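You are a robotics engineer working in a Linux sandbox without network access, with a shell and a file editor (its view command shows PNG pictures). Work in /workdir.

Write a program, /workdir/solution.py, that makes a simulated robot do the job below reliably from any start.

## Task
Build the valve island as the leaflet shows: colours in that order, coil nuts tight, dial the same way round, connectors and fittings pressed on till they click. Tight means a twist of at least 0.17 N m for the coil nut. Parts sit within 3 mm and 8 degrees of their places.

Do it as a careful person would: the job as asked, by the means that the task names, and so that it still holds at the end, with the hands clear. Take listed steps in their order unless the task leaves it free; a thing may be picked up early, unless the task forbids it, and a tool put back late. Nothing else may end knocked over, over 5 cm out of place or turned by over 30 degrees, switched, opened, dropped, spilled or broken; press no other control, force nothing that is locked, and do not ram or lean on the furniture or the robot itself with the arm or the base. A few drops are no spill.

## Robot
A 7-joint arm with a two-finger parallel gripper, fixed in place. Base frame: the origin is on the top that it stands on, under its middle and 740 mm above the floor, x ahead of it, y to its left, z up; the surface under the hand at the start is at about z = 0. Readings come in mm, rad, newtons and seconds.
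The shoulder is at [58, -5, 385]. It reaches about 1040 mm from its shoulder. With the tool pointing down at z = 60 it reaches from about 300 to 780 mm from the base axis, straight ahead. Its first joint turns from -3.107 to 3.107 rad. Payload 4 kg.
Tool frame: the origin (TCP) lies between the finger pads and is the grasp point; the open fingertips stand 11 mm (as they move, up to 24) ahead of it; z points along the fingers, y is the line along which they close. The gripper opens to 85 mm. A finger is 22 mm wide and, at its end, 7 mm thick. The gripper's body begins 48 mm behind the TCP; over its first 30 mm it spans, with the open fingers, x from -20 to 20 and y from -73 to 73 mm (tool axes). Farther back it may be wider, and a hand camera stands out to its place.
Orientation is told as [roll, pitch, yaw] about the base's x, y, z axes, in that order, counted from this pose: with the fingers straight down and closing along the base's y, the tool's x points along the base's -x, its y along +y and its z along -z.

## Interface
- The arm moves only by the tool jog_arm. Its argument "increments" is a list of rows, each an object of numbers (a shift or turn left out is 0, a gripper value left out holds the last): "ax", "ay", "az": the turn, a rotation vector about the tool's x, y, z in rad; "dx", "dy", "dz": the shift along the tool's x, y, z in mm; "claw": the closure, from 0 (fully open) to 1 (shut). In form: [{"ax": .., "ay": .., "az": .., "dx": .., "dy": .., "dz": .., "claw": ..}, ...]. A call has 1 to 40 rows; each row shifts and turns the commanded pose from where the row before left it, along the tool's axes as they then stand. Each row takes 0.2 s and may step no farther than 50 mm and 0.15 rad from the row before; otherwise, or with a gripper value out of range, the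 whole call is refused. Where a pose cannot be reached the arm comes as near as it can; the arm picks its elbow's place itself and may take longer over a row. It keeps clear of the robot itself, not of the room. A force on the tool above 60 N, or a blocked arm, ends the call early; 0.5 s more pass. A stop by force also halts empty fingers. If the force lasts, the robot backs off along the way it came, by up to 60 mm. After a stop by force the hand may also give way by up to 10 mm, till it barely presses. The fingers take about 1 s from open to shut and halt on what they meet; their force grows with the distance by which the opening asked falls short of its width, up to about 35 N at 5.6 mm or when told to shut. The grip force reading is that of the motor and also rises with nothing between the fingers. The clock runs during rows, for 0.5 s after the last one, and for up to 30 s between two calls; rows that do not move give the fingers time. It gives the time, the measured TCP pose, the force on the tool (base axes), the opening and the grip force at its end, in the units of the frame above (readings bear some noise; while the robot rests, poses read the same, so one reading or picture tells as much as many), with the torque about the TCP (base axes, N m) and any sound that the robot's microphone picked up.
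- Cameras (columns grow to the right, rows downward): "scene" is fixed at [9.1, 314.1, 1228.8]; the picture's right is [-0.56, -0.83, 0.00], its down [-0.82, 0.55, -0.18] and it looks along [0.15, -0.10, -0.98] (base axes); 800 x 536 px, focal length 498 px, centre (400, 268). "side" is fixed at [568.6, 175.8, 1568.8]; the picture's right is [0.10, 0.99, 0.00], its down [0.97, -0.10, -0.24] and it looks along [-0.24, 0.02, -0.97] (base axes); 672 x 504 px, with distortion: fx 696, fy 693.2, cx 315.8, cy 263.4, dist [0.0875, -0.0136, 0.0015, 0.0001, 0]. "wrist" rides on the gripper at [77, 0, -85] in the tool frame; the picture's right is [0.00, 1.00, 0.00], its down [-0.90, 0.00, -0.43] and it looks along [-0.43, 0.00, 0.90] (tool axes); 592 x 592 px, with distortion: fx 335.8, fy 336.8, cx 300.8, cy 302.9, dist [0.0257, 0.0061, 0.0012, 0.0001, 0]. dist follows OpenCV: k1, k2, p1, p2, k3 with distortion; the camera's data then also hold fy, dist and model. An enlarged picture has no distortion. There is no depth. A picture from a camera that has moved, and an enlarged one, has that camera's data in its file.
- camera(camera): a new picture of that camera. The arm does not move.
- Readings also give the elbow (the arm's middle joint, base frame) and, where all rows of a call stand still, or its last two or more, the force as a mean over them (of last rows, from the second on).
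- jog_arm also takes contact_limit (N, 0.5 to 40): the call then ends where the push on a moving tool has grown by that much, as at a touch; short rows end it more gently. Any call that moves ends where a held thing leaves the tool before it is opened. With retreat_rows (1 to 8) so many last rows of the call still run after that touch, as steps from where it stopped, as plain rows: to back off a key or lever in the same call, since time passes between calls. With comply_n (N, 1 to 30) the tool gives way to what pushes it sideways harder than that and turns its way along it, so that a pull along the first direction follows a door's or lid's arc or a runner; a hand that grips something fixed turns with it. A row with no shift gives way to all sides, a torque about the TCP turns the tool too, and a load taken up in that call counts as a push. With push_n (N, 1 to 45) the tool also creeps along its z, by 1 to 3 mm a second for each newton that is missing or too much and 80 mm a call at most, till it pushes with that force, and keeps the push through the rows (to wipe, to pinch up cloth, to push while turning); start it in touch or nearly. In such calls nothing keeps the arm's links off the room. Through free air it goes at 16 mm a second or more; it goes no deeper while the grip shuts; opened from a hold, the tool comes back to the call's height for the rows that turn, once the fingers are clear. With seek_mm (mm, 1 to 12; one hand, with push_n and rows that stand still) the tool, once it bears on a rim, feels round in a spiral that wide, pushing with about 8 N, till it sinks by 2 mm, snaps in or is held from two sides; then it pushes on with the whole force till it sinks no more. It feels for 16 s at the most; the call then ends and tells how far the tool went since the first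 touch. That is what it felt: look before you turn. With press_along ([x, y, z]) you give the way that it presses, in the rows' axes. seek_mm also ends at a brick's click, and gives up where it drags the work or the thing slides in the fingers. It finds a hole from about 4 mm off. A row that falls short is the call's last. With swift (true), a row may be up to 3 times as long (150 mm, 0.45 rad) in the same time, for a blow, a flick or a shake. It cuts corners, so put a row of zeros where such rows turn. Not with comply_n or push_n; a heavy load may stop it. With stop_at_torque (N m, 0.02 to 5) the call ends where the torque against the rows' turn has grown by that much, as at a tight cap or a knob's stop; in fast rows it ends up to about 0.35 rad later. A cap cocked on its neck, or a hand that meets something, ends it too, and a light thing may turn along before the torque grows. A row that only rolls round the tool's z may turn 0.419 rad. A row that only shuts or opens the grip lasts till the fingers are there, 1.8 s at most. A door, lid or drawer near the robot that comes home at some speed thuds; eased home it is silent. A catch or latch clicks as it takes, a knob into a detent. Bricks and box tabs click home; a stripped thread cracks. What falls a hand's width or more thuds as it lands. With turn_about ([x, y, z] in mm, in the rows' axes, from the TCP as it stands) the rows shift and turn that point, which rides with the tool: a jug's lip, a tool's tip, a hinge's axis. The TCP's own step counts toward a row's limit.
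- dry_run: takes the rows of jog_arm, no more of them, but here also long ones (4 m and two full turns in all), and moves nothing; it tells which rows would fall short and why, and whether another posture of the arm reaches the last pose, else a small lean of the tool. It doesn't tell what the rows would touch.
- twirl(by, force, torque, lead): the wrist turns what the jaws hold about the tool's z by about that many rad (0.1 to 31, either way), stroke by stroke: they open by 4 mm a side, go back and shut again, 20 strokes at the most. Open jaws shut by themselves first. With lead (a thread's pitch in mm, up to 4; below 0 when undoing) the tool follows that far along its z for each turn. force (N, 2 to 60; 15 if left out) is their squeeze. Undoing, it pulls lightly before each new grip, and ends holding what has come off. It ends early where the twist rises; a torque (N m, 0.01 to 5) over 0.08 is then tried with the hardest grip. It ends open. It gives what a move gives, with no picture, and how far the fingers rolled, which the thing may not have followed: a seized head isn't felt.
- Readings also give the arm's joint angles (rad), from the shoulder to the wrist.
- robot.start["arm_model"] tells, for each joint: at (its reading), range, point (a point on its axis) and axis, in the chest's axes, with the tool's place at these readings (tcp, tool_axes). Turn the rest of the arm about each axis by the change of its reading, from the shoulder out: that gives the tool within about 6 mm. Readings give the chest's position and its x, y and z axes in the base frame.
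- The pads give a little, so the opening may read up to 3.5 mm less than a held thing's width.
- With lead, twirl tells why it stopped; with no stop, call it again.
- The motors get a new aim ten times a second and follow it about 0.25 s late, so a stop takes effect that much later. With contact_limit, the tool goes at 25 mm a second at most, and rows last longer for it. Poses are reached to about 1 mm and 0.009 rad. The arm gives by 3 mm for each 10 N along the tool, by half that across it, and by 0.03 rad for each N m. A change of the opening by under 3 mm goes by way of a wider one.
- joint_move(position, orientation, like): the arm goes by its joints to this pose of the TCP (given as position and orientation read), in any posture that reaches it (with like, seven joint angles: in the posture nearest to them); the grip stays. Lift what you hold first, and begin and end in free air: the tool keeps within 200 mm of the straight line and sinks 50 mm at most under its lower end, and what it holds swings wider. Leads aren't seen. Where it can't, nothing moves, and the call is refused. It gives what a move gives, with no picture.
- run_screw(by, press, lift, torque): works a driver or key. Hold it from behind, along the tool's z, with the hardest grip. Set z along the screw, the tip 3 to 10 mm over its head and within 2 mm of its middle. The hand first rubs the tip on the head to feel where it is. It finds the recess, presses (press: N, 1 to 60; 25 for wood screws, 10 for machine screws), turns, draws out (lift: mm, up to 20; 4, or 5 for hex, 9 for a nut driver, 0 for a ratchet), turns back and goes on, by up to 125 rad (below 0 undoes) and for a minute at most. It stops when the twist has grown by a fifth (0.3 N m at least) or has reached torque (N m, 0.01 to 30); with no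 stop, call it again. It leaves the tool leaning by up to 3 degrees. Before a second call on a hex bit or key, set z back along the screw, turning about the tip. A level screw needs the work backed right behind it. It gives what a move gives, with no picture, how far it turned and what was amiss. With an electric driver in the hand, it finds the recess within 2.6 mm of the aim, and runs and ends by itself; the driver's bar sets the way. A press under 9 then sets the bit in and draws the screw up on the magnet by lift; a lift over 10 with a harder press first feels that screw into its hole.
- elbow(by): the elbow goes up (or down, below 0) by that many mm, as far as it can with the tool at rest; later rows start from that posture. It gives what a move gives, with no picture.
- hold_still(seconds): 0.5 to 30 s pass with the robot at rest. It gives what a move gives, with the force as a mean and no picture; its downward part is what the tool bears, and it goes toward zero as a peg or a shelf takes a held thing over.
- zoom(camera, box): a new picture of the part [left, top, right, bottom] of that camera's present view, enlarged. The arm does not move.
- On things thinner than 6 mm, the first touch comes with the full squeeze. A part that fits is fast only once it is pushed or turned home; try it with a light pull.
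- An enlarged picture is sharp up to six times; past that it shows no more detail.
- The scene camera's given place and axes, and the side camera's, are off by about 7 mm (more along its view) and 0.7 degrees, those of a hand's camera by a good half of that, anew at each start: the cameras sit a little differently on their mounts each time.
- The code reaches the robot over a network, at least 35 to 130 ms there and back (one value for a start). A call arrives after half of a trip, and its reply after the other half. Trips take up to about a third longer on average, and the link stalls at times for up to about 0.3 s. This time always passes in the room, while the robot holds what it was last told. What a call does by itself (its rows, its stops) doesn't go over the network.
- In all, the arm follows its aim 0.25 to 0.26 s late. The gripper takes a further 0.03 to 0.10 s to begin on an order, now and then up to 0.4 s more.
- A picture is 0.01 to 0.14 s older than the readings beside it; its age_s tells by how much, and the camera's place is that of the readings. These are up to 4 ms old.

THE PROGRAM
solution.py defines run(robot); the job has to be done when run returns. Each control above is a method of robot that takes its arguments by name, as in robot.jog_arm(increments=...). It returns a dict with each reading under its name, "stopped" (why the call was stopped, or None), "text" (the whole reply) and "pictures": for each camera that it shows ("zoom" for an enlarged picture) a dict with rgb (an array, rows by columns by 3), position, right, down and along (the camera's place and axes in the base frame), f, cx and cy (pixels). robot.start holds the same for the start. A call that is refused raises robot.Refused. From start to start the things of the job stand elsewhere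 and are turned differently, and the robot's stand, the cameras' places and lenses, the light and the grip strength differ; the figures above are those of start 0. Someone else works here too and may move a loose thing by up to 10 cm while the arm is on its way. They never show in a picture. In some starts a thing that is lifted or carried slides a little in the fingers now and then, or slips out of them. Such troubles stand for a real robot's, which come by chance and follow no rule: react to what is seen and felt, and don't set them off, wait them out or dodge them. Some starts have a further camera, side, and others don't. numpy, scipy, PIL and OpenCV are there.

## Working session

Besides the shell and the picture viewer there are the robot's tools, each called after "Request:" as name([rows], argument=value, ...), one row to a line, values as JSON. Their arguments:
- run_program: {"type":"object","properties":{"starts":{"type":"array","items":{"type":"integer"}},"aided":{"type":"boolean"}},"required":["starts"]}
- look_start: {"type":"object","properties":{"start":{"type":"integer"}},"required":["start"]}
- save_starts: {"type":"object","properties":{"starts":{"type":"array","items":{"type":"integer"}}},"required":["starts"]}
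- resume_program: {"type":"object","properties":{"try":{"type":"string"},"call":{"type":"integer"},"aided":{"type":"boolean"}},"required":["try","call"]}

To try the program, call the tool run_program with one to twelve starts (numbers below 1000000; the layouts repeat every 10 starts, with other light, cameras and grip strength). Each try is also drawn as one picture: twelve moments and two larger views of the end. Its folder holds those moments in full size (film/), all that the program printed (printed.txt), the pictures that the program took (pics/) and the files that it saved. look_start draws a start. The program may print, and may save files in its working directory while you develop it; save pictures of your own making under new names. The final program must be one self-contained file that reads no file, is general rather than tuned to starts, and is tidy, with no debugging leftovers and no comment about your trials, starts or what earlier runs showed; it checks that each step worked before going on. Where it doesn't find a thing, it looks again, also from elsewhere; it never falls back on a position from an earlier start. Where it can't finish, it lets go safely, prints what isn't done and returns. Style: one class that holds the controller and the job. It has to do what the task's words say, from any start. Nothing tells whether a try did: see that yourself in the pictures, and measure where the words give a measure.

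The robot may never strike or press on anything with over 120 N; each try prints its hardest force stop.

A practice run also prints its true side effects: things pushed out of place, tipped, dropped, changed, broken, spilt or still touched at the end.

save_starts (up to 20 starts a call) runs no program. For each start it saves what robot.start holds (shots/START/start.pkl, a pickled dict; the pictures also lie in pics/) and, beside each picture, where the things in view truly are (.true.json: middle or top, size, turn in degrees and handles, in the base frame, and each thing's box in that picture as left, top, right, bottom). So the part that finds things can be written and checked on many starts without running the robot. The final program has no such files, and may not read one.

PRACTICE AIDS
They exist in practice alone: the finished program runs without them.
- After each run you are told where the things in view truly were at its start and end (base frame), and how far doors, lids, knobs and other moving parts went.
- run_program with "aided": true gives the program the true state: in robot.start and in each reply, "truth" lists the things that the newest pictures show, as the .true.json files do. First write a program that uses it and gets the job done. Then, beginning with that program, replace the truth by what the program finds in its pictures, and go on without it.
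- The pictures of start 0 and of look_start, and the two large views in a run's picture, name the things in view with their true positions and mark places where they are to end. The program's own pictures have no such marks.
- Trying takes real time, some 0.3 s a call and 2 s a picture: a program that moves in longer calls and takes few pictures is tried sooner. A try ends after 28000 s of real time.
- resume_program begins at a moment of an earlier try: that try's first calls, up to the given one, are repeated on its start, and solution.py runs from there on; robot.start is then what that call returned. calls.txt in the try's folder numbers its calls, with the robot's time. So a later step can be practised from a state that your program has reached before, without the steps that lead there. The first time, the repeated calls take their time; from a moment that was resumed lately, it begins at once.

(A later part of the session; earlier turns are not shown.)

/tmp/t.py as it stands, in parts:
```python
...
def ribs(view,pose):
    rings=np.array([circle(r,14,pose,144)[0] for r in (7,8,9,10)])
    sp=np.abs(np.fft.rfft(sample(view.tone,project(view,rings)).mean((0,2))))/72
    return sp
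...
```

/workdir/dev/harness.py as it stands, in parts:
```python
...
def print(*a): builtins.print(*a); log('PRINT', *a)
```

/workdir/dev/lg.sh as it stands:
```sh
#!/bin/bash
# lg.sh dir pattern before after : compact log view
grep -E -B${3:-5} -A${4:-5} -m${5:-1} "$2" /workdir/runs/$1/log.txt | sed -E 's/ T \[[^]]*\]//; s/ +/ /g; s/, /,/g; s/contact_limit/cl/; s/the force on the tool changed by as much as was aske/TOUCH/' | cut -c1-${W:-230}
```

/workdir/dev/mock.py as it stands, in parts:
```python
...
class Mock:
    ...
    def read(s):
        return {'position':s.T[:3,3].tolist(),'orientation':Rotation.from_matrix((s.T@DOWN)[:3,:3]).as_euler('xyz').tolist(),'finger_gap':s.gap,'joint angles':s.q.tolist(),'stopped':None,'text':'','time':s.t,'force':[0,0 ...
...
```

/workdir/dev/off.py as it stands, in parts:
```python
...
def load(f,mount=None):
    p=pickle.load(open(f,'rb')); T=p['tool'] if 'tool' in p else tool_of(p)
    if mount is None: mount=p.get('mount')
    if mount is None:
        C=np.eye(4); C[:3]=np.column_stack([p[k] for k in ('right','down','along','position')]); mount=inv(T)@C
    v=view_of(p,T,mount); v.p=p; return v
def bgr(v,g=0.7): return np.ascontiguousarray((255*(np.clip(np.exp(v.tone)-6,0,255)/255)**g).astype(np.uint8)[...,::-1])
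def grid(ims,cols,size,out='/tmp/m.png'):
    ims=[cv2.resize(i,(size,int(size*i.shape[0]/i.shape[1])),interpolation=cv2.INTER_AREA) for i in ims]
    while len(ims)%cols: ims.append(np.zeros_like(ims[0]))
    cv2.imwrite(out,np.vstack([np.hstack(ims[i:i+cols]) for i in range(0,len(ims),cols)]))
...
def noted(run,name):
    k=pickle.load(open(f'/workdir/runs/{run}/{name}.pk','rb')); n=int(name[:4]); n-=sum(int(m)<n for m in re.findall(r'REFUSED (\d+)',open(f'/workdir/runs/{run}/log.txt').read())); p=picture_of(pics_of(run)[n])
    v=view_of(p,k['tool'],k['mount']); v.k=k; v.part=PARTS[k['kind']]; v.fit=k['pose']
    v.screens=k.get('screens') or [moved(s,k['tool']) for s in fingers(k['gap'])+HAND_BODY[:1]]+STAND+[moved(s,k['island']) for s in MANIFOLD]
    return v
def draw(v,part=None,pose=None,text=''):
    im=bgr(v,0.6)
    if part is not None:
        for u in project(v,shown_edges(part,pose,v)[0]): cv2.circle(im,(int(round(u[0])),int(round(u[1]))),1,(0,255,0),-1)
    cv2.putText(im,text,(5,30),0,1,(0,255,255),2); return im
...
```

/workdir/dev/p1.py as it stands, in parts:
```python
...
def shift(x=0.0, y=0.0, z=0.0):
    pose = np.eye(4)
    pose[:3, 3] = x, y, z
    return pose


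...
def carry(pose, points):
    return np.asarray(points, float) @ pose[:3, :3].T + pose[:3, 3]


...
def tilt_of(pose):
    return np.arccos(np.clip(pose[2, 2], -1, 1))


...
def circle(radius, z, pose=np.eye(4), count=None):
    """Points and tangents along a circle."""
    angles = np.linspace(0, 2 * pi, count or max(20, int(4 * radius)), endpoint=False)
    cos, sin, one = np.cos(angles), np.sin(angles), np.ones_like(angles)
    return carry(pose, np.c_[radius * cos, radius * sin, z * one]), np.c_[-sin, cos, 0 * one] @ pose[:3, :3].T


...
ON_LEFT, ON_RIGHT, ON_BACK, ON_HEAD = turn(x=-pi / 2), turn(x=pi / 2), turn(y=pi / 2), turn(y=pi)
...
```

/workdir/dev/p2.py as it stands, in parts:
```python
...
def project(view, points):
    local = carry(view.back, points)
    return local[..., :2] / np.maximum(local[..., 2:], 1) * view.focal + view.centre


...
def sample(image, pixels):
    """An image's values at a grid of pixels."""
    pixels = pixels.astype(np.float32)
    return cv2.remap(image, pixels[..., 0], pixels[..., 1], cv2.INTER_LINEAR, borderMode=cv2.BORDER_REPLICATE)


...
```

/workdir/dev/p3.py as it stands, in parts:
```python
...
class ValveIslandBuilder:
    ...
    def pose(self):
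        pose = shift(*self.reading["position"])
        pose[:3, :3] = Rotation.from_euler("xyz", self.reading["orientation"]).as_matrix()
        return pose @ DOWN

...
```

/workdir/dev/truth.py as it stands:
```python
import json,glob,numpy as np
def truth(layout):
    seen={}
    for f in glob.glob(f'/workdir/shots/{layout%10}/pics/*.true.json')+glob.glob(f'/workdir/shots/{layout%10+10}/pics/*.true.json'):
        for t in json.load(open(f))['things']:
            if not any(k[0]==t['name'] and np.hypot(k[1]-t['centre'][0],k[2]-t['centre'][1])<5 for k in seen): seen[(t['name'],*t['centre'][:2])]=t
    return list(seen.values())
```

```bash
cd /workdir; grep -h PRINT runs/027_start6[1-9]/log.txt runs/027_start7*/log.txt runs/027_start60/log.txt | sort | uniq -c; grep -h "seek_mm" runs/024*/log.txt runs/027*/log.txt | sed -E 's/.*press_along[^}]*\}//; s/ T \[[^]]*\]//; s/ q \[[^]]*\]//' | cut -c1-330
```

```text
      1 PRINT Stopped: there is no free way for the arm. Not mounted: connector, connector, silencer, silencer, cap, gauge.
      1 PRINT The hand stays where it is: there is no free way for the arm.
     11 PRINT The valve island is built.
      2 PRINT blue body: it is no longer where it was seen
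      1 PRINT blue body: it slipped out of the fingers
      1 PRINT coil: it is no longer where it was seen
      1 PRINT coil: it slipped out of the fingers
      1 PRINT connector: it is no longer where it was seen
      2 PRINT connector: it slipped out of the fingers
      1 PRINT connector: there is no free way for the arm
      2 PRINT green body: it is no longer where it was seen
      1 PRINT nut: it is no longer where it was seen
      5 PRINT nut: it slipped out of the fingers
      1 PRINT nut: the hand cannot get hold of it
      1 PRINT silencer: it lies badly in the fingers
      2 PRINT yellow body: it slipped out of the fingers
 t 1626.3 [269.4, 255.8, 107.0] [0.007, -0.002, 3.142] F [0.0, 0.2, -1.0] gap 21.9 33.2  stopped in row 3: it sank and bears again, or is held from two sides;  the tool went since the first touch: [-0.1, -0.1, -4.8] | heard: snap
 t 1679.1 [263.6, 201.7, 106.0] [-0.005, 0.204, 3.134] F [0.5, -1.2, -0.2] gap 21.8 32.6  stopped in row 3: it sank and bears again, or is held from two sides;  the tool went since the first touch: [-0.2, 0.0, -5.9] | heard: snap
 t 1790.7 [269.1, 148.4, 107.6] [0.0, -0.005, -3.138] F [-0.2, -0.4, -0.2] gap 21.8 33.1  stopped in row 3: it sank and bears again, or is held from two sides;  the tool went since the first touch: [0.0, -0.1, -5.7] | heard: snap
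 t 1852.2 [269.3, 156.2, 107.4] [-0.005, 0.0, 0.004] F [-0.5, 0.7, 0.4] gap 22.1 25.7  stopped in row 3: it sank and bears again, or is held from two sides;  the tool went since the first touch: [0.1, 0.2, -5.9] | heard: snap
 t 1866.0 [267.9, 256.1, 107.2] [0.0, 0.019, 3.133] F [-1.2, 0.1, 1.2] gap 21.8 27.6  stopped in row 3: it sank and bears again, or is held from two sides;  the tool went since the first touch: [-0.5, 0.0, -6.1] | heard: snap
 t 1920.5 [268.7, 201.9, 107.3] [-0.003, 0.003, 3.136] F [-1.2, -0.7, 0.4] gap 22.1 27.8  stopped in row 3: it sank and bears again, or is held from two sides;  the tool went since the first touch: [-0.2, -0.2, -5.9] | heard: snap
 t 1965.0 [268.9, 148.3, 107.3] [0.005, -0.008, 3.137] F [1.2, 0.0, 1.1] gap 21.9 27.8  stopped in row 3: it sank and bears again, or is held from two sides;  the tool went since the first touch: [0.3, -0.1, -5.9] | heard: snap
 t 1701.9 [271.0, -98.5, 108.3] [-0.002, -0.084, 3.141] F [0.3, -0.6, -0.1] gap 22.0 35.3  stopped in row 3: it sank and bears again, or is held from two sides;  the tool went since the first touch: [-0.1, -0.4, -6.3] | heard: snap
 t 1747.1 [269.5, -151.6, 107.1] [0.005, -0.004, 3.14] F [-0.6, 0.4, -0.2] gap 21.8 36.2  stopped in row 3: it sank and bears again, or is held from two sides;  the tool went since the first touch: [0.1, 0.4, -5.4] | heard: snap
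 t 1857.6 [262.0, -268.3, 74.2] [-0.001, -0.007, 2.087] F [0.4, 0.3, 0.4] gap 22.3 35.8  stopped in row 3: it sank and bears again, or is held from two sides;  the tool went since the first touch: [0.6, -0.1, -1.0] | heard: snap
 t 1893.5 [309.2, -269.3, 78.0] [0.0, 0.002, 2.356] F [0.6, 0.7, 1.6] gap 37.2 35.8  stopped in row 3: it sank and bears again, or is held from two sides;  the tool went since the first touch: [0.4, 0.3, -0.8] | heard: snap
 t 1714.8 [272.3, 47.9, 106.4] [0.005, -0.131, 3.138] F [-1.0, -0.2, -0.2] gap 21.9 30.0  stopped in row 3: it sank and bears again, or is held from two sides;  the tool went since the first touch: [0.1, 0.1, -5.8] | heard: snap
 t 1847.9 [266.0, -69.0, 74.1] [-0.002, -0.171, 2.883] F [-0.5, -1.0, 1.3] gap 22.5 29.3  stopped in row 3: it sank and bears again, or is held from two sides;  the tool went since the first touch: [-0.7, -0.1, -0.9] | heard: snap
 t 1571.6 [268.0, 159.8, 107.0] [-0.003, 0.002, 3.129] F [0.0, -1.0, 0.3] gap 21.9 27.2  stopped in row 3: it sank and bears again, or is held from two sides;  the tool went since the first touch: [-0.1, 0.0, -5.8] | heard: snap
 t 1715.4 [272.4, -2.6, 106.7] [-0.003, -0.173, 3.136] F [-1.3, -0.1, 0.4] gap 22.0 28.6  stopped in row 3: it sank and bears again, or is held from two sides;  the tool went since the first touch: [0.2, -0.1, -5.9] | heard: snap
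 t 1797.6 [266.2, -62.1, 70.6] [-0.005, -0.208, 2.093] F [-0.1, -0.4, 0.1] gap 17.6 27.4  stopped in row 3: it sank and bears again, or is held from two sides;  the tool went since the first touch: [2.0, -0.6, -11.9] | heard: snap
 t 1889.7 [307.8, -117.8, 79.4] [0.002, -0.009, 3.138] F [-0.3, -0.4, 0.1] gap 37.8 27.5  stopped in row 3: it sank and bears again, or is held from two sides;  the tool went since the first touch: [1.8, 0.0, -9.9] | heard: snap
 t 1601.0 [271.4, 110.4, 109.1] [0.0, 0.082, 0.003] F [0.3, 0.7, 1.0] gap 22.0 28.0  stopped in row 3: it sank and bears again, or is held from two sides;  the tool went since the first touch: [0.1, 0.1, -5.9] | heard: snap
 t 1759.7 [272.1, 2.2, 106.8] [0.0, -0.162, 3.136] F [-0.4, 0.9, 1.5] gap 22.0 28.0  stopped in row 3: it sank and bears again, or is held from two sides;  the tool went since the first touch: [0.2, 0.0, -6.0] | heard: snap
 t 1805.1 [272.0, -52.6, 106.3] [0.0, -0.129, 3.142] F [0.0, -0.1, -0.9] gap 22.0 27.8  stopped in row 3: it sank and bears again, or is held from two sides;  the tool went since the first touch: [0.3, -0.1, -5.9] | heard: snap
 t 1911.5 [262.7, -168.6, 74.4] [0.007, -0.007, 2.349] F [-1.6, 0.7, 1.2] gap 22.3 27.8  stopped in row 3: it sank and bears again, or is held from two sides;  the tool went since the first touch: [-0.7, 0.7, -8.2] | heard: snap
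 t 1844.3 [270.1, 255.4, 110.4] [-0.01, -0.016, -3.14] F [-0.9, 0.1, -0.1] gap 22.0 34.2  stopped in row 3: it sank and bears again, or is held from two sides;  the tool went since the first touch: [0.4, -0.4, -2.0]
 t 1947.0 [270.0, 148.3, 107.1] [0.0, -0.002, -3.14] F [0.3, 0.1, 0.4] gap 21.9 34.0  stopped in row 3: it sank and bears again, or is held from two sides;  the tool went since the first touch: [0.2, -0.1, -5.9] | heard: snap
 t 2084.7 [265.9, 33.2, 74.3] [0.007, -0.166, -2.885] F [0.9, 0.5, 0.8] gap 22.2 33.9  stopped in row 3: it sank and bears again, or is held from two sides;  the tool went since the first touch: [0.5, -0.9, -8.7] | heard: snap
 t 2128.5 [310.1, 31.9, 78.5] [0.003, -0.047, 3.142] F [-0.7, 0.5, 0.4] gap 38.2 33.5  stopped in row 3: it sank and bears again, or is held from two sides;  the tool went since the first touch: [2.2, 0.1, -9.9] | heard: snap
 t 1494.1 [270.1, 210.0, 107.0] [0.009, 0.0, 3.128] F [0.2, 1.0, 0.9] gap 22.2 21.8  stopped in row 3: it sank and bears again, or is held from two sides;  the tool went since the first touch: [-0.1, 0.1, -5.5] | heard: snap
 t 1678.9 [271.3, 48.2, 107.0] [-0.003, -0.119, 3.131] F [0.3, 0.2, 1.0] gap 21.8 22.1  stopped in row 3: it sank and bears again, or is held from two sides;  the tool went since the first touch: [0.1, 0.0, -6.1] | heard: snap
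 t 1836.0 [307.6, -68.0, 78.3] [0.0, 0.002, 2.875] F [1.1, -0.2, 2.2] gap 38.0 21.2  stopped in row 3: it sank and bears again, or is held from two sides;  the tool went since the first touch: [0.6, 0.3, -8.6] | heard: snap
 t 1712.5 [269.6, 256.0, 107.7] [0.0, 0.0, -3.135] F [-0.1, 0.0, 1.0] gap 22.0 36.5  stopped in row 3: it sank and bears again, or is held from two sides;  the tool went since the first touch: [-0.1, -0.1, -5.6] | heard: snap
 t 1756.4 [269.6, 201.9, 106.8] [-0.002, -0.005, -3.136] F [-0.5, 0.1, 0.5] gap 22.2 36.1  stopped in row 3: it sank and bears again, or is held from two sides;  the tool went since the first touch: [-0.1, -0.1, -5.9] | heard: snap
 t 1859.7 [312.0, 91.3, 72.7] [-0.004, -0.01, -1.826] F [-0.6, 0.0, -0.2] gap 19.1 35.7  stopped in row 3: it sank and bears again, or is held from two sides;  the tool went since the first touch: [-1.1, 0.8, -9.2] | heard: snap
 t 1902.3 [265.4, 94.7, 72.9] [0.002, -0.122, -2.08] F [0.2, -0.8, 0.0] gap 18.8 35.0  stopped in row 3: it sank and bears again, or is held from two sides;  the tool went since the first touch: [-1.6, 0.9, -9.8] | heard: snap
 t 1947.3 [266.4, 32.9, 73.7] [-0.004, -0.166, -2.866] F [-2.2, -1.0, 0.8] gap 22.2 35.5  stopped in row 3: it sank and bears again, or is held from two sides;  the tool went since the first touch: [-1.0, -0.2, -0.9] | heard: snap
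 t 2135.4 [268.7, 255.7, 107.5] [-0.003, 0.005, 3.142] F [-0.3, -1.1, 0.5] gap 21.9 34.4  stopped in row 3: it sank and bears again, or is held from two sides;  the tool went since the first touch: [-0.1, -0.2, -5.7] | heard: snap
 t 2217.2 [249.4, 203.8, 112.1] [0.017, 0.216, -3.129] F [-5.3, -1.3, 0.5] gap 23.0 34.8  stopped in row 3: the force on the tool passed its limit at 60 N (the  out of reach, approached as far as the arm can: row 3 (row 3: joint 4 at its end (1 is at the shoulder); short by 0.0 mm and 0.0 rad) | the tool went since the first tou
 t 1509.9 [268.7, 210.4, 108.0] [0.0, 0.039, 3.138] F [-0.8, 0.8, 0.9] gap 21.9 27.6  stopped in row 3: it sank and bears again, or is held from two sides;  the tool went since the first touch: [-0.1, 0.1, -6.3] | heard: snap
 t 1607.9 [271.5, 101.6, 106.7] [-0.003, -0.084, -3.141] F [0.6, -0.6, 0.6] gap 22.1 28.2  stopped in row 3: it sank and bears again, or is held from two sides;  the tool went since the first touch: [0.1, -0.1, -5.8] | heard: snap
 t 1902.9 [269.9, 310.4, 107.1] [0.005, -0.005, 3.133] F [-0.2, 0.5, 0.8] gap 21.9 26.0  stopped in row 3: it sank and bears again, or is held from two sides;  the tool went since the first touch: [0.0, 0.1, -5.8] | heard: snap
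 t 2009.8 [270.2, 201.9, 107.7] [0.0, -0.017, 3.138] F [-0.4, 0.9, 1.4] gap 22.0 25.9  stopped in row 3: it sank and bears again, or is held from two sides;  the tool went since the first touch: [0.3, -0.1, -6.0] | heard: snap
 t 2056.9 [269.4, 148.6, 107.3] [0.012, 0.004, 3.138] F [0.0, -0.3, 1.7] gap 22.0 26.0  stopped in row 3: it sank and bears again, or is held from two sides;  the tool went since the first touch: [0.0, 0.5, -5.9] | heard: snap
 t 2199.2 [266.8, 33.1, 74.4] [-0.009, -0.249, -2.88] F [-0.3, 0.0, 0.9] gap 22.4 26.0  stopped in row 3: it sank and bears again, or is held from two sides;  the tool went since the first touch: [-0.6, -0.4, -0.9] | heard: snap
 t 2239.5 [308.9, 32.0, 78.6] [0.003, -0.053, -3.136] F [-1.1, 0.5, 0.5] gap 37.9 26.1  stopped in row 3: it sank and bears again, or is held from two sides;  the tool went since the first touch: [-0.4, 0.3, -0.7] | heard: snap
 t 1773.0 [269.4, -151.7, 107.1] [0.004, 0.005, -3.138] F [-0.4, 0.2, 0.6] gap 22.0 20.7  stopped in row 3: it sank and bears again, or is held from two sides;  the tool went since the first touch: [-0.1, 0.0, -5.9] | heard: snap
 t 1636.4 [271.6, 102.0, 107.8] [0.005, -0.091, -3.142] F [-0.1, 0.2, 0.6] gap 21.8 40.1  stopped in row 3: it sank and bears again, or is held from two sides;  the tool went since the first touch: [0.2, 0.1, -5.7] | heard: snap
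 t 1602.0 [267.6, 160.2, 107.3] [-0.002, 0.044, -3.141] F [0.7, -0.3, -0.1] gap 22.1 43.6  stopped in row 3: it sank and bears again, or is held from two sides;  the tool went since the first touch: [-0.1, 0.0, -5.9] | heard: snap
 t 1882.0 [263.8, -118.9, 74.8] [0.005, -0.084, 2.618] F [-0.4, -0.8, 0.9] gap 22.3 43.8  stopped in row 3: it sank and bears again, or is held from two sides;  the tool went since the first touch: [-0.2, 0.6, -0.9] | heard: snap
 t 1714.3 [268.6, 255.5, 106.6] [-0.002, 0.005, 3.136] F [-0.7, 0.1, 1.0] gap 22.1 30.9  stopped in row 3: it sank and bears again, or is held from two sides;  the tool went since the first touch: [-0.1, 0.0, -5.5] | heard: snap
 t 1815.8 [268.6, 148.3, 107.6] [0.002, -0.002, 3.135] F [-0.8, 0.4, -0.3] gap 22.2 30.5  stopped in row 3: it sank and bears again, or is held from two sides;  the tool went since the first touch: [0.2, 0.2, -5.2] | heard: snap
 t 1782.5 [269.4, 156.2, 108.0] [0.009, -0.003, -3.138] F [0.0, -0.5, 0.4] gap 21.9 33.7  stopped in row 3: it sank and bears again, or is held from two sides;  the tool went since the first touch: [0.2, 0.2, -5.8] | heard: snap
 t 1843.9 [271.0, 102.5, 107.5] [-0.005, -0.08, -3.134] F [-0.2, -0.5, -0.7] gap 22.1 34.2  stopped in row 3: it sank and bears again, or is held from two sides;  the tool went since the first touch: [-0.1, 0.0, -5.8] | heard: snap
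 t 1705.8 [264.9, 201.5, 106.8] [-0.002, 0.203, 3.138] F [0.0, -1.0, -1.3] gap 22.1 32.6  stopped in row 3: it sank and bears again, or is held from two sides;  the tool went since the first touch: [-0.1, -0.2, -6.1] | heard: snap
 t 1795.2 [269.7, 147.7, 106.8] [-0.003, -0.009, -3.141] F [-1.0, -0.6, 0.4] gap 22.0 32.8  stopped in row 3: it sank and bears again, or is held from two sides;  the tool went since the first touch: [-0.2, -0.1, -6.1] | heard: snap
```

```bash
cd /workdir; n=$(grep -n "cannot get hold" runs/027_start60/log.txt | cut -d: -f1); head -n $((n+25)) runs/027_start60/log.txt | grep -vE "^   [0-9]+ " | tail -n 95 | sed -E 's/ +/ /g' | cut -c1-150
```

```text
strokes 15
fastened True 1.2 [-0.3, -0.6, -0.2]
seated [-0.01 -0. -0.4 0. 0. 0. ] 0.79
===== ('nut', None) 829.9 928
located ('nut', None) [ 378.96 -239.35 0. 0. 0. -0. ] 0.82 0.9
alone (('connector', None), np.float64(5.3))
take [ 378.96 -239.35 26.46 0. -0. 150. ] hold [ 0. 0. 26.46 0. -0. 150. ]
confirm [-0.12 0.43 0. 0. 0. -0. ] 0.78
confirm [-0.09 -0.14 0. 0. 0. 0. ] 0.85
in hand [ 0.03 -0.09 -0. -0.12 -0.21 0. ] 0.88 wide [-0.42 0.18 -0.96 -0.75 -1.26 -0. ] 0.91 gap 23.3
over [ 0.39 -0.61 -12.2 -0. -0. -0.09]
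strokes 15
fastened True -0.7 [-0.1, -0.4, 0.5]
seated [-0.43 0.05 -0.55 0. 0. 0. ] 0.8
===== ('nut', None) 1060.6 1182
located ('nut', None) [ 221.9 -257.27 0. 0. 0. 0.01] 0.79 1.0
alone (('nut', None), np.float64(3.2))
take [ 221.9 -257.27 26.46 0. -0. 120.01] hold [ -0. 0. 26.46 0. -0. 120. ]
confirm [-0.12 0.36 0. 0. 0. 0. ] 0.78
confirm [ 0.28 -0.5 0. 0. 0. -0. ] 0.82
in hand [ 0.53 0.32 0. -0.28 -0.12 -0. ] 0.85 wide [ 0.44 0.44 -0.55 -1.54 -0.87 -0.01] 0.88 gap 23.5
over [ -0.47 0.38 -12.2 -0.23 0.11 0.14]
strokes 15
fastened True 0.7 [-0.6, -0.1, 0.0]
seated [-0.5 -0.34 -0.54 0. 0. 0. ] 0.78
===== ('nut', None) 1290.0 1448
located ('nut', None) [ 322.95 -289.95 0. 0. 0. 0.01] 0.78 1.1
alone (('nut', None), np.float64(3.3))
take [ 322.95 -289.95 26.46 0. -0. 135.01] hold [ 0. 0. 26.46 0. -0. 135. ]
confirm [-0.31 0.36 0. 0. 0. 0. ] 0.77
confirm [-0.25 0.44 0. 0. 0. -0. ] 0.83
PRINT nut: it slipped out of the fingers
located ('nut', None) [ 255.01 -308.31 0. 0. 0. 0. ] 0.74 1.3
lying [ 254.95 -308.27 14. -0. 180. 0. ] 3.14 0.74
alone (('nut', None), np.float64(3.3))
move [ 271.19 -308.27 27.48 -68.88 -0. -166.3 ] lean 0.79 width 23.5 to tilt 1.57
confirm [0.29 0.26 0. 0. 0. 0. ] 0.88
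confirm [ 0.73 -0.84 0. 0. 0. 0. ] 0.79
in hand [-0.05 0.01 0.08 -0.03 -0.13 0. ] 0.8 wide [ 0.95 -0.01 0.21 -0.03 0.05 -0.02] 0.79 gap 23.9
located ('nut', None) [ 277.26 -285.44 11.45 -0.3 90. 0.3 ] 0.73 1.6
lying [ 291.17 -284.75 11.45 126.65 1.39 -126.65] 1.57 0.72
alone (('nut', None), np.float64(4.0))
move [ 263.7 -285.35 27.68 0.5 -45. 1.2 ] lean 0.79 width 23.5 to tilt 0.0
confirm [ 0. -0.49 -0.94 -2.31 0. 0. ] 0.73
confirm [ 0. -0.15 -1.08 -0. 0. 0. ] 0.63
 REFUSED 719 joint_move {'position': [293.1599192180298, -308.72480384279356, 90.00005301460439], 'orientation': [-4.472534831156949e-06, 0.7857857905
 REFUSED 721 joint_move {'position': [293.1621467639666, -308.72287290281133, 209.9959449921935], 'orientation': [1.2577863911733544e-05, 0.7857871891
 REFUSED 722 joint_move {'position': [293.1621467639666, -308.72287290281133, 209.9959449921935], 'orientation': [1.2577863911733544e-05, 0.7857871891
 REFUSED 724 joint_move {'position': [293.1632782957396, -308.7284517444798, 319.99229923573324], 'orientation': [-2.801190266410458e-06, 0.7857872683
in hand [ 0.09 0.16 0.12 -0.03 0.23 0. ] 0.71 wide [ 3.51 0.18 -0.25 -0.05 -13.65 0. ] 0.89 gap 23.2
in hand [0.03 0.07 0.03 0. 0.07 0. ] 0.85 wide [ 0.03 0.15 0.56 -0.02 0.49 0. ] 0.86 gap 23.2
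located ('nut', None) [ 307.51 -312.83 14. -0.01 180. 0. ] 0.79 1.2
lying [ 307.4 -312.59 14. -0.02 180. 0. ] 3.14 0.75
alone (('nut', None), np.float64(3.2))
move [ 323.63 -312.58 27.48 -68.88 -0.01 -166.29] lean 0.79 width 23.5 to tilt 1.57
confirm [-0.39 0.71 0. -0. 0. -0. ] 0.86
confirm [ 1.87 -1.37 0. 0. 0. 0. ] 0.78
in hand [-1.17 0.03 1.15 0.01 0.53 -0. ] 0.52 wide [ 4.74 -0.19 3.8 0.02 -7.26 -0.02] 0.67 gap 23.1
in hand [ 0.01 -0.12 -0. 0.03 -0.06 -0. ] 0.69 wide [10.65 -0.12 1.56 0.02 -1.13 -0.04] 0.7 gap 23.1
located ('nut', None) [ 271.39 -279.83 11.45 -0.01 90. 0.01] 0.76 1.6
lying [ 285.42 -280.73 11.45 127.06 0.49 -127.06] 1.57 0.73
alone (('nut', None), np.float64(4.1))
move [ 257.94 -280.94 27.68 0.17 -45. 0.41] lean 0.79 width 23.5 to tilt 0.0
confirm [ 0. -0.64 -0.33 -2.61 0. 0. ] 0.74
confirm [-0. -0.01 0.26 0. -0. -0. ] 0.64
in hand [-0.05 0.21 -0.04 -0.02 0.11 0. ] 0.7 wide [ 1.09 0.12 -4.56 -0.01 -2.92 -0.01] 0.9 gap 23.1
in hand [ 0. 0.03 -0. -0.01 -0.04 -0. ] 0.9 wide [ 2.42 0.08 3.11 -0. -10.42 -0.04] 0.9 gap 23.1
located ('nut', None) [ 311.32 -257.27 0. 0. 0. -0. ] 0.77 1.2
lying [ 311.16 -257.11 14. 0. 180. -0. ] 3.14 0.73
alone (('nut', None), np.float64(3.3))
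move [ 327.39 -257.11 27.48 68.88 -0. 166.3 ] lean 0.79 width 23.5 to tilt 1.57
confirm [-0.05 0.44 0. -0. 0. -0. ] 0.88
confirm [-0.57 0.2 0. -0. 0. -0. ] 0.83
in hand [ 0.03 -0.34 0.02 -0.03 -0.33 0. ] 0.76 wide [ 2.14 -0.38 0.28 -0.03 -0.08 -0.02] 0.78 gap 23.3
located ('nut', None) [ 331.76 -287.49 11.45 11.77 89.44 -11.77] 0.73 2.2
lying [ 345.13 -291.52 11.45 -11.99 -89.42 -11.99] 1.57 0.71
alone (('nut', None), np.float64(4.2))
move [ 317.56 -283.99 25.87 -78.35 10.5 146.58] lean 0.98 width 23.5 to tilt 0.0
confirm [ 0. 0.36 -0.03 1.39 0. -0. ] 0.85
confirm [ 0. 0.03 0.12 -0. -0. 0. ] 0.87
in hand [ 0.31 -0.39 -0.17 -0.03 -0.43 -0. ] 0.9 wide [-1.31 -0.41 -0.7 -0.05 -0.49 -0. ] 0.93 gap 23.2
located ('nut', None) [ 308.17 -314.55 0. 0. 0. 0. ] 0.74 1.2
lying [ 307.94 -314.26 14. -0. 180. 0. ] 3.14 0.74
alone (('nut', None), np.float64(3.2))
move [ 324.18 -314.26 27.48 -68.88 -0. -166.3 ] lean 0.79 width 23.5 to tilt 1.57
confirm [ 0.26 0.2 0. -0. 0. -0. ] 0.89
confirm [ 1.2 -0.09 0. -0. 0. -0. ] 0.81
in hand [ 0.03 -0.32 0. -0.04 -0.14 0. ] 0.79 wide [ 0.94 -0.29 0.11 -0.03 0.05 -0.01] 0.78 gap 23.2
PRINT nut: the hand cannot get hold of it
located ('nut', None) [ 283.77 -337.49 11.45 127.22 0.13 -127.22] 0.73 1.7
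lying [ 269.82 -337.47 11.45 127.04 -0.52 127.04] 1.57 0.77
alone (('nut', None), np.float64(4.1))
move [ 297.3 -337.69 27.68 0.18 45. -0.44] lean 0.79 width 23.5 to tilt 0.0
confirm [ 0. 0.18 -0.21 1.51 0. -0. ] 0.84
confirm [ 0. -0.32 0.08 -0.01 -0. 0. ] 0.78
```

```bash
cd /workdir; W=260 dev/lg.sh 027_start64 "lies badly" 22 10
```

```text
 902 joint_move 0 t 1741.9 [367.8,-466.2,128.8] [-0.009,0.445,2.354] F [-0.2,0.8,0.1] gap 27.4 0.0 q [-1.2,0.78,-0.2,1.92,0.24,0.04,0.06] dq 0.24 
 903 jog_arm 1 t 1743.4 [367.6,-466.4,128.9] [-0.007,0.452,2.356] F [-0.6,0.6,-0.2] gap 84.8 0.0 q [-1.2,0.78,-0.2,1.92,0.24,0.02,0.06] 
 904 hold_still 0 {'seconds': 0.5} t 1744.5 [367.6,-466.3,128.8] [-0.007,0.452,2.356] F [-0.2,-0.6,-0.6] gap 84.8 0.1 q [-1.2,0.78,-0.2,1.92,0.24,0.02,0.06] 
located ('silencer',None) [ 387.62 -484.6 0. 0. 0. 0.01] 0.77 1.7
alone (('silencer',None),np.float64(3.8))
take [ 392.59 -487.47 30.43 17.97 -4.82 149.07] hold [ 4.97 -2.87 30.43 17.97 -4.82 149.06]
 907 jog_arm 1 t 1747.5 [367.6,-466.3,128.8] [-0.007,0.452,2.356] F [-0.3,0.4,-0.5] gap 32.1 0.1 q [-1.2,0.78,-0.2,1.92,0.24,0.02,0.06] 
 908 joint_move 0 t 1752.2 [405.2,-494.6,129.6] [0.002,-0.239,2.62] F [-0.1,-1.1,-0.2] gap 32.1 0.1 q [-0.9,1.14,0.04,0.85,0.06,1.37,0.38] dq 0.00 
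 909 joint_move 0 t 1753.3 [404.8,-494.0,88.6] [0.002,-0.239,2.62] F [0.0,-0.1,-0.5] gap 32.1 0.0 q [-0.9,1.2,0.04,0.86,0.06,1.3,0.38] dq 0.01 
 910 hold_still 0 {'seconds': 0.5} t 1754.3 [405.0,-494.2,89.1] [0.002,-0.237,2.62] F [0.5,0.2,0.4] gap 32.1 0.1 q [-0.9,1.2,0.04,0.86,0.06,1.3,0.38] 
confirm [-0.19 0.09 0. 0. 0. 0. ] 0.87
 912 jog_arm 13 {'cl': 5} t 1757.7 [391.7,-487.9,31.1] [0.002,-0.239,2.62] F [-1.1,-0.2,0.6] gap 32.1 0.1 q [-0.91,1.26,0.04,0.93,0.06,1.17,0.38] 
 913 hold_still 0 {'seconds': 0.5} t 1758.8 [392.0,-488.0,31.1] [0.002,-0.239,2.62] F [-0.7,-0.6,-1.2] gap 32.1 0.1 q [-0.91,1.26,0.04,0.93,0.06,1.17,0.38] 
confirm [ 0.13 -0.15 0. 0. 0. 0. ] 0.78
 915 jog_arm 1 t 1760.0 [392.0,-488.0,31.2] [0.002,-0.239,2.62] F [-0.1,0.3,0.7] gap 17.9 39.9 q [-0.91,1.26,0.04,0.93,0.06,1.17,0.38] 
 916 jog_arm 5 t 1761.5 [403.9,-493.3,88.9] [0.002,-0.239,2.62] F [0.8,1.1,-0.5] gap 17.9 40.1 q [-0.9,1.2,0.04,0.87,0.05,1.3,0.38] 
 917 joint_move 0 t 1762.8 [403.5,-493.0,170.2] [0.002,-0.237,2.62] F [1.7,-0.9,-0.8] gap 17.9 39.8 q [-0.9,1.09,0.05,0.84,0.05,1.44,0.39] dq 0.01 
 918 joint_move 0 t 1765.6 [431.6,-235.3,161.3] [-0.073,-0.218,2.368] F [-1.1,0.7,-0.3] gap 17.9 39.9 q [-0.69,0.76,-0.09,1.64,-0.06,0.96,-0.12] dq 0.02 
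 919 joint_move 0 t 1768.3 [265.9,-13.1,170.1] [0.0,-0.235,2.098] F [0.1,-0.5,0.1] gap 17.9 40.2 q [-0.52,0.42,-0.27,2.44,-0.12,0.46,-0.67] dq 0.01 
 920 joint_move 0 t 1770.0 [266.1,-13.3,100.4] [0.002,-0.239,2.098] F [-0.5,-0.6,0.4] gap 17.9 39.6 q [-0.48,0.69,-0.23,2.48,-0.11,0.16,-0.65] dq 0.02 
 921 hold_still 0 {'seconds': 0.5} t 1771.0 [266.3,-13.4,100.6] [0.0,-0.239,2.098] F [-0.2,-0.9,-0.9] gap 17.9 39.6 q [-0.48,0.69,-0.23,2.48,-0.11,0.16,-0.65] 
in hand [-0.54 -0.58 0.04 0.15 0.08 0. ] 0.73 wide [ 0.49 -1.05 2.14 1.77 3.03 0.01] 0.8 gap 17.9
PRINT silencer: it lies badly in the fingers
 923 joint_move 0 t 1774.4 [265.5,-13.8,129.6] [0.0,-0.239,2.098] F [0.3,-0.3,0.1] gap 17.9 39.5 q [-0.5,0.57,-0.24,2.48,-0.12,0.28,-0.65] dq 0.00 
 924 joint_move 0 t 1776.5 [379.6,-203.3,114.9] [-0.047,-0.215,2.1] F [0.7,0.2,-0.7] gap 17.9 40.1 q [-0.74,0.75,-0.11,1.9,-0.08,0.67,-0.33] dq 0.02 
 925 joint_move 0 t 1778.9 [342.1,-440.1,129.3] [-0.002,-0.18,2.096] F [0.4,0.1,0.5] gap 17.9 39.8 q [-1.01,0.93,0.0,1.34,-0.01,1.05,-0.03] dq 0.01 
 926 joint_move 0 t 1779.9 [342.3,-439.9,68.8] [-0.002,-0.18,2.096] F [0.6,0.1,-0.3] gap 17.9 39.9 q [-1.0,1.03,0.01,1.35,-0.02,0.94,-0.03] dq 0.01 
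 927 hold_still 0 {'seconds': 0.5} t 1781.0 [342.3,-440.0,68.8] [-0.002,-0.18,2.096] F [0.3,-0.7,0.3] gap 17.9 39.5 q [-1.0,1.03,0.01,1.35,-0.02,0.94,-0.03] 
in hand [-0.07 -0.25 -0.01 -0.03 0.01 0. ] 0.8 wide [-0.07 -0.25 0.18 0.3 0.57 0.01] 0.8 gap 17.9
 929 jog_arm 23 {'cl': 3} t 1786.7 [342.5,-440.5,31.7] [-0.002,-0.18,2.096] F [-0.3,-0.7,0.5] gap 17.9 39.7 q [-1.0,1.1,0.01,1.34,-0.02,0.89,-0.02] stopped in row 21: the force on the tool changed by as much as was ask 
 930 jog_arm 1 t 1787.6 [342.5,-440.5,31.6] [-0.002,-0.182,2.096] F [0.1,0.2,-0.5] gap 26.7 0.0 q [-1.0,1.1,0.01,1.34,-0.02,0.89,-0.02] 
 931 jog_arm 4 t 1789.0 [344.0,-440.5,82.8] [-0.002,-0.18,2.096] F [-0.1,-0.3,0.9] gap 26.7 0.2 q [-1.0,1.01,0.01,1.34,-0.02,0.97,-0.03] 
 932 joint_move 0 t 1790.2 [344.0,-440.2,130.4] [-0.002,-0.178,2.096] F [-0.6,0.0,0.0] gap 26.7 0.1 q [-1.0,0.93,0.02,1.34,-0.02,1.05,-0.02] dq 0.00 
```

```bash
cd /workdir; ls runs/027_start60/*e.pk | xargs -n1 basename | tr '\n' ' '; cat dev/v.py; cat dev/off.py
```

```text
0677e.pk 0704e.pk 0745e.pk 0776e.pk 0816e.pk 0844e.pk 0874e.pk 0906e.pk 0932e.pk 1101e.pk exec(open('/workdir/dev/off.py').read())
items=[a.split(':') for a in sys.argv[2:]]; ims=[]
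for run,n in items:
    run=run if '_' in run else '023_start'+run
    v=noted(run,n); ims.append(draw(v,v.part,v.fit,f'{run[-2:]} {n} {v.k["share"]:.2f}'))
grid(ims,int(sys.argv[1]),400)
import sys,pickle,glob,time
sys.path.insert(0,'/workdir/dev')
exec(open('/workdir/dev/p1.py').read()+open('/workdir/dev/p2.py').read())
from truth import truth
np.set_printoptions(precision=2, suppress=True, linewidth=220)
def tool_of(p):
    T=shift(*p['tcp']); T[:3,:3]=Rotation.from_euler('xyz',p['ori']).as_matrix(); return T@DOWN
def load(f,mount=None):
    p=pickle.load(open(f,'rb')); T=p['tool'] if 'tool' in p else tool_of(p)
    if mount is None: mount=p.get('mount')
    if mount is None:
        C=np.eye(4); C[:3]=np.column_stack([p[k] for k in ('right','down','along','position')]); mount=inv(T)@C
    v=view_of(p,T,mount); v.p=p; return v
def bgr(v,g=0.7): return np.ascontiguousarray((255*(np.clip(np.exp(v.tone)-6,0,255)/255)**g).astype(np.uint8)[...,::-1])
def grid(ims,cols,size,out='/tmp/m.png'):
    ims=[cv2.resize(i,(size,int(size*i.shape[0]/i.shape[1])),interpolation=cv2.INTER_AREA) for i in ims]
    while len(ims)%cols: ims.append(np.zeros_like(ims[0]))
    cv2.imwrite(out,np.vstack([np.hstack(ims[i:i+cols]) for i in range(0,len(ims),cols)]))
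import re
def calibrated(run,name):
    L=open(f'{run}/log.txt').read(); m=re.search(r'calibrated \d+ \[(.*?)\] \[(.*?)\] \[(.*?)\]',L)
    p=pickle.load(open(f'{run}/{name}.pkl','rb'))
    if not m: return load(f'{run}/{name}.pkl')
    x=np.r_[np.array(m[1].split(),float),np.array(m[2].split(),float)/1000]; I=np.array(m[3].split(),float)
    v=load(f'{run}/{name}.pkl',p['mount']@nudge(x)); v.p['island']=flat(I[0],I[1],np.radians(I[5])); return v

import json,os
def pics_of(run):
    run='/workdir/runs/'+run
    calls=[int(l.split()[0]) for l in open(run+'/calls.txt') if l.split()[3] in('camera','zoom')]
    files=sorted([f for f in glob.glob(run+'/pics/*.png') if not os.path.basename(f).startswith('000_')],key=lambda f:int(os.path.basename(f).split('_')[0]))
    assert len(calls)==len(files),(len(calls),len(files))
    return dict(zip(calls,files))
def picture_of(f):
    p=json.load(open(f[:-4]+'.json')); p['rgb']=cv2.imread(f)[...,::-1]; return p
def noted(run,name):
    k=pickle.load(open(f'/workdir/runs/{run}/{name}.pk','rb')); n=int(name[:4]); n-=sum(int(m)<n for m in re.findall(r'REFUSED (\d+)',open(f'/workdir/runs/{run}/log.txt').read())); p=picture_of(pics_of(run)[n])
    v=view_of(p,k['tool'],k['mount']); v.k=k; v.part=PARTS[k['kind']]; v.fit=k['pose']
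    v.screens=k.get('screens') or [moved(s,k['tool']) for s in fingers(k['gap'])+HAND_BODY[:1]]+STAND+[moved(s,k['island']) for s in MANIFOLD]
    return v
def draw(v,part=None,pose=None,text=''):
    im=bgr(v,0.6)
    if part is not None:
        for u in project(v,shown_edges(part,pose,v)[0]): cv2.circle(im,(int(round(u[0])),int(round(u[1]))),1,(0,255,0),-1)
    cv2.putText(im,text,(5,30),0,1,(0,255,255),2); return im
MOUNT0=frame([0,1,0],[-0.9,0,-0.4359],[-0.4359,0,0.9],[77,0,-85])
def raw_view(f):
    p=picture_of(f); C=frame(*[p[k] for k in ('right','down','along','position')])
    u,_,w=np.linalg.svd(C[:3,:3]); C[:3,:3]=u@w
    return view_of(p,C@inv(MOUNT0),MOUNT0)

def six(T): return np.r_[T[:3, 3], np.degrees(rotvec(T))]
```

```bash
cd /workdir; cat > /tmp/r.py <<'E'
exec(open('/workdir/dev/off.py').read())
run='027_start60'; ims=[]
names=sorted(os.path.basename(f)[:-3] for f in glob.glob(f'/workdir/runs/{run}/*[ae].pk'))
for i,n in enumerate(names):
    if n.endswith('e') and int(n[:4])<1000:
        vs=[noted(run,names[i-1]),noted(run,n)]; pose=vs[1].fit
        out=[]
        for view in vs:
            near, far = sorted((pose, pose @ shift(z=14) @ ON_HEAD), key=lambda own: norm(carry(own, (0, 0, 14)) - view.eye))
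            rings = np.array([circle(radius, 14, near, 144)[0] for radius in (7, 8, 9, 10)])
            rip = np.abs(np.fft.rfft(sample(view.tone, project(view, rings)).mean((0, 2)))) / 72
            out.append((round(abs(pose[:3, 2] @ view.pose[:3, 2]),2), round(rip[20:29].max(),4), 20+rip[20:29].argmax(), round(np.median(rip[15:40]),4)))
        print(n,round(tilt_of(pose),2),out)
        ims+=[draw(v,text=n) for v in vs]
grid(ims,6,260)
E
python3 /tmp/r.py
```

```text
0677e 3.14 [(np.float64(1.0), np.float32(0.0011), np.int64(24), np.float32(0.0006)), (np.float64(0.74), np.float32(0.0011), np.int64(20), np.float32(0.0009))]
0704e 1.57 [(np.float64(0.0), np.float32(0.0089), np.int64(21), np.float32(0.0018)), (np.float64(0.67), np.float32(0.0092), np.int64(26), np.float32(0.0016))]
0745e 3.14 [(np.float64(1.0), np.float32(0.0009), np.int64(22), np.float32(0.0005)), (np.float64(0.74), np.float32(0.0022), np.int64(24), np.float32(0.0008))]
0776e 1.57 [(np.float64(0.0), np.float32(0.0062), np.int64(20), np.float32(0.0023)), (np.float64(0.67), np.float32(0.0064), np.int64(27), np.float32(0.0016))]
0816e 3.14 [(np.float64(1.0), np.float32(0.0013), np.int64(20), np.float32(0.0005)), (np.float64(0.74), np.float32(0.0017), np.int64(24), np.float32(0.001))]
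0844e 1.57 [(np.float64(0.25), np.float32(0.0158), np.int64(20), np.float32(0.0025)), (np.float64(0.67), np.float32(0.008), np.int64(26), np.float32(0.0019))]
0874e 3.14 [(np.float64(1.0), np.float32(0.0011), np.int64(22), np.float32(0.0005)), (np.float64(0.74), np.float32(0.0016), np.int64(28), np.float32(0.0009))]
0906e 1.57 [(np.float64(0.0), np.float32(0.0112), np.int64(21), np.float32(0.0028)), (np.float64(0.67), np.float32(0.0019), np.int64(21), np.float32(0.0008))]
0932e 0.0 [(np.float64(1.0), np.float32(0.1581), np.int64(25), np.float32(0.0051)), (np.float64(0.74), np.float32(0.0267), np.int64(25), np.float32(0.0022))]
```

View /tmp/m.png

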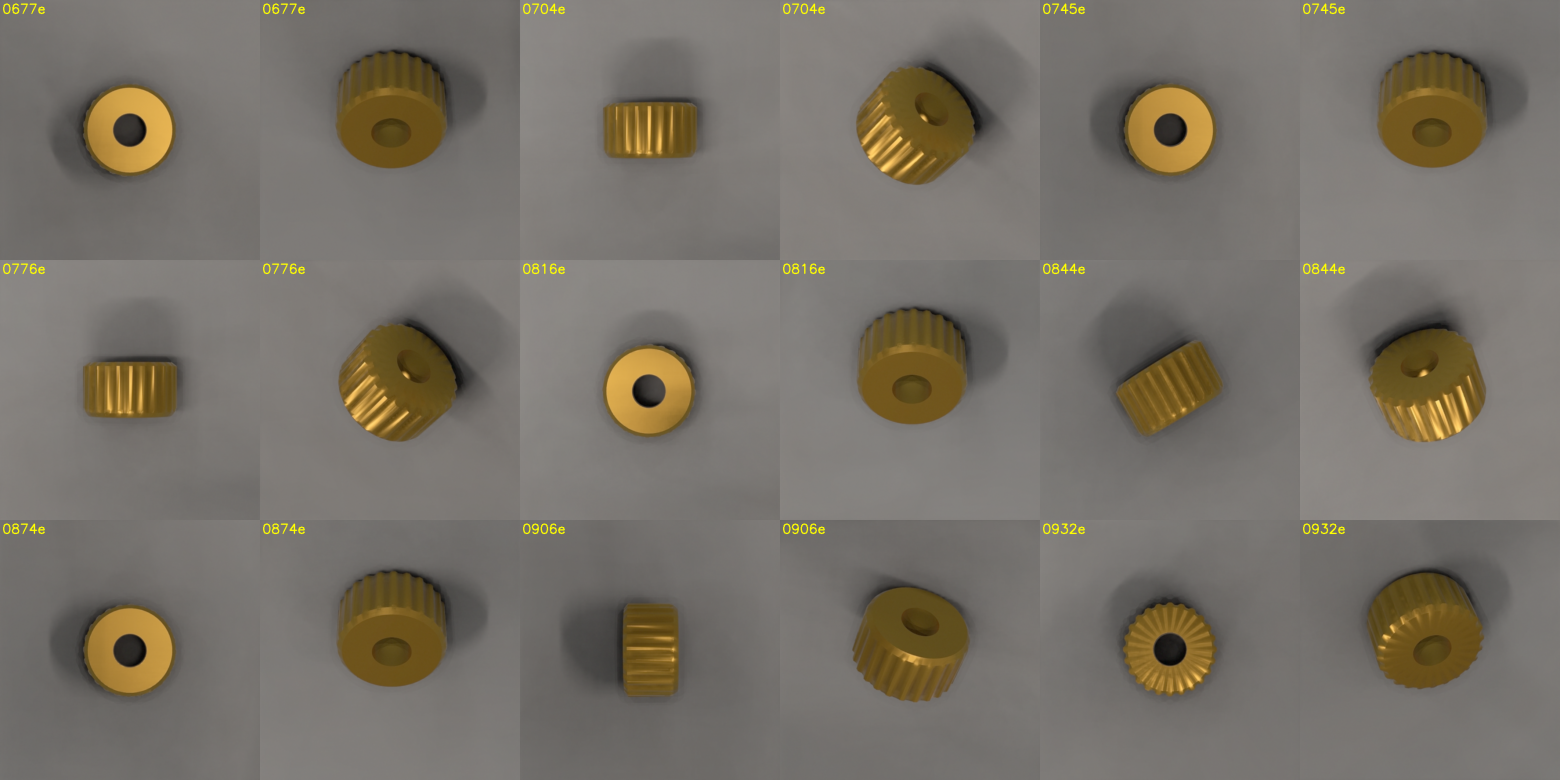

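```bash
cd /workdir; cat > /tmp/r.py <<'E'
exec(open('/workdir/dev/off.py').read())
ims=[]; data=[]
for run in sorted(os.listdir('/workdir/runs')):
    if run[:3] not in('023','024','027'): continue
    for f in sorted(glob.glob(f'/workdir/runs/{run}/*e.pk')):
        k=pickle.load(open(f,'rb'))
        if k['kind']!='nut' or k['share']<0.5: continue
        n=os.path.basename(f)[:-3]
        try: view=noted(run,n)
        except Exception as e: print(run,n,'skip'); continue
        pose=view.fit
        near, far = sorted((pose, pose @ shift(z=14) @ ON_HEAD), key=lambda own: norm(carry(own, (0, 0, 14)) - view.eye))
        radii=np.arange(5.5,12,0.5)
        rings = np.array([circle(radius, 14, near, 288)[0] for radius in radii])
        S=sample(view.tone, project(view, rings))
        data.append((run,n,tilt_of(pose),S))
        c=project(view,carry(near,(0,0,14))); r=int(16*view.focal[0]/norm(view.eye-near[:3,3]))
        im=cv2.getRectSubPix(bgr(view,0.6),(2*r,2*r),tuple(map(float,c))); im=cv2.resize(im,(200,200)); cv2.putText(im,f'{len(data)-1} {tilt_of(pose):.1f}',(3,18),0,0.6,(0,255,255),2); ims.append(im)
pickle.dump(data,open('/tmp/ribs.pk','wb'))
grid(ims,8,190); print(len(ims))
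E
python3 /tmp/r.py
```

```text
27
```

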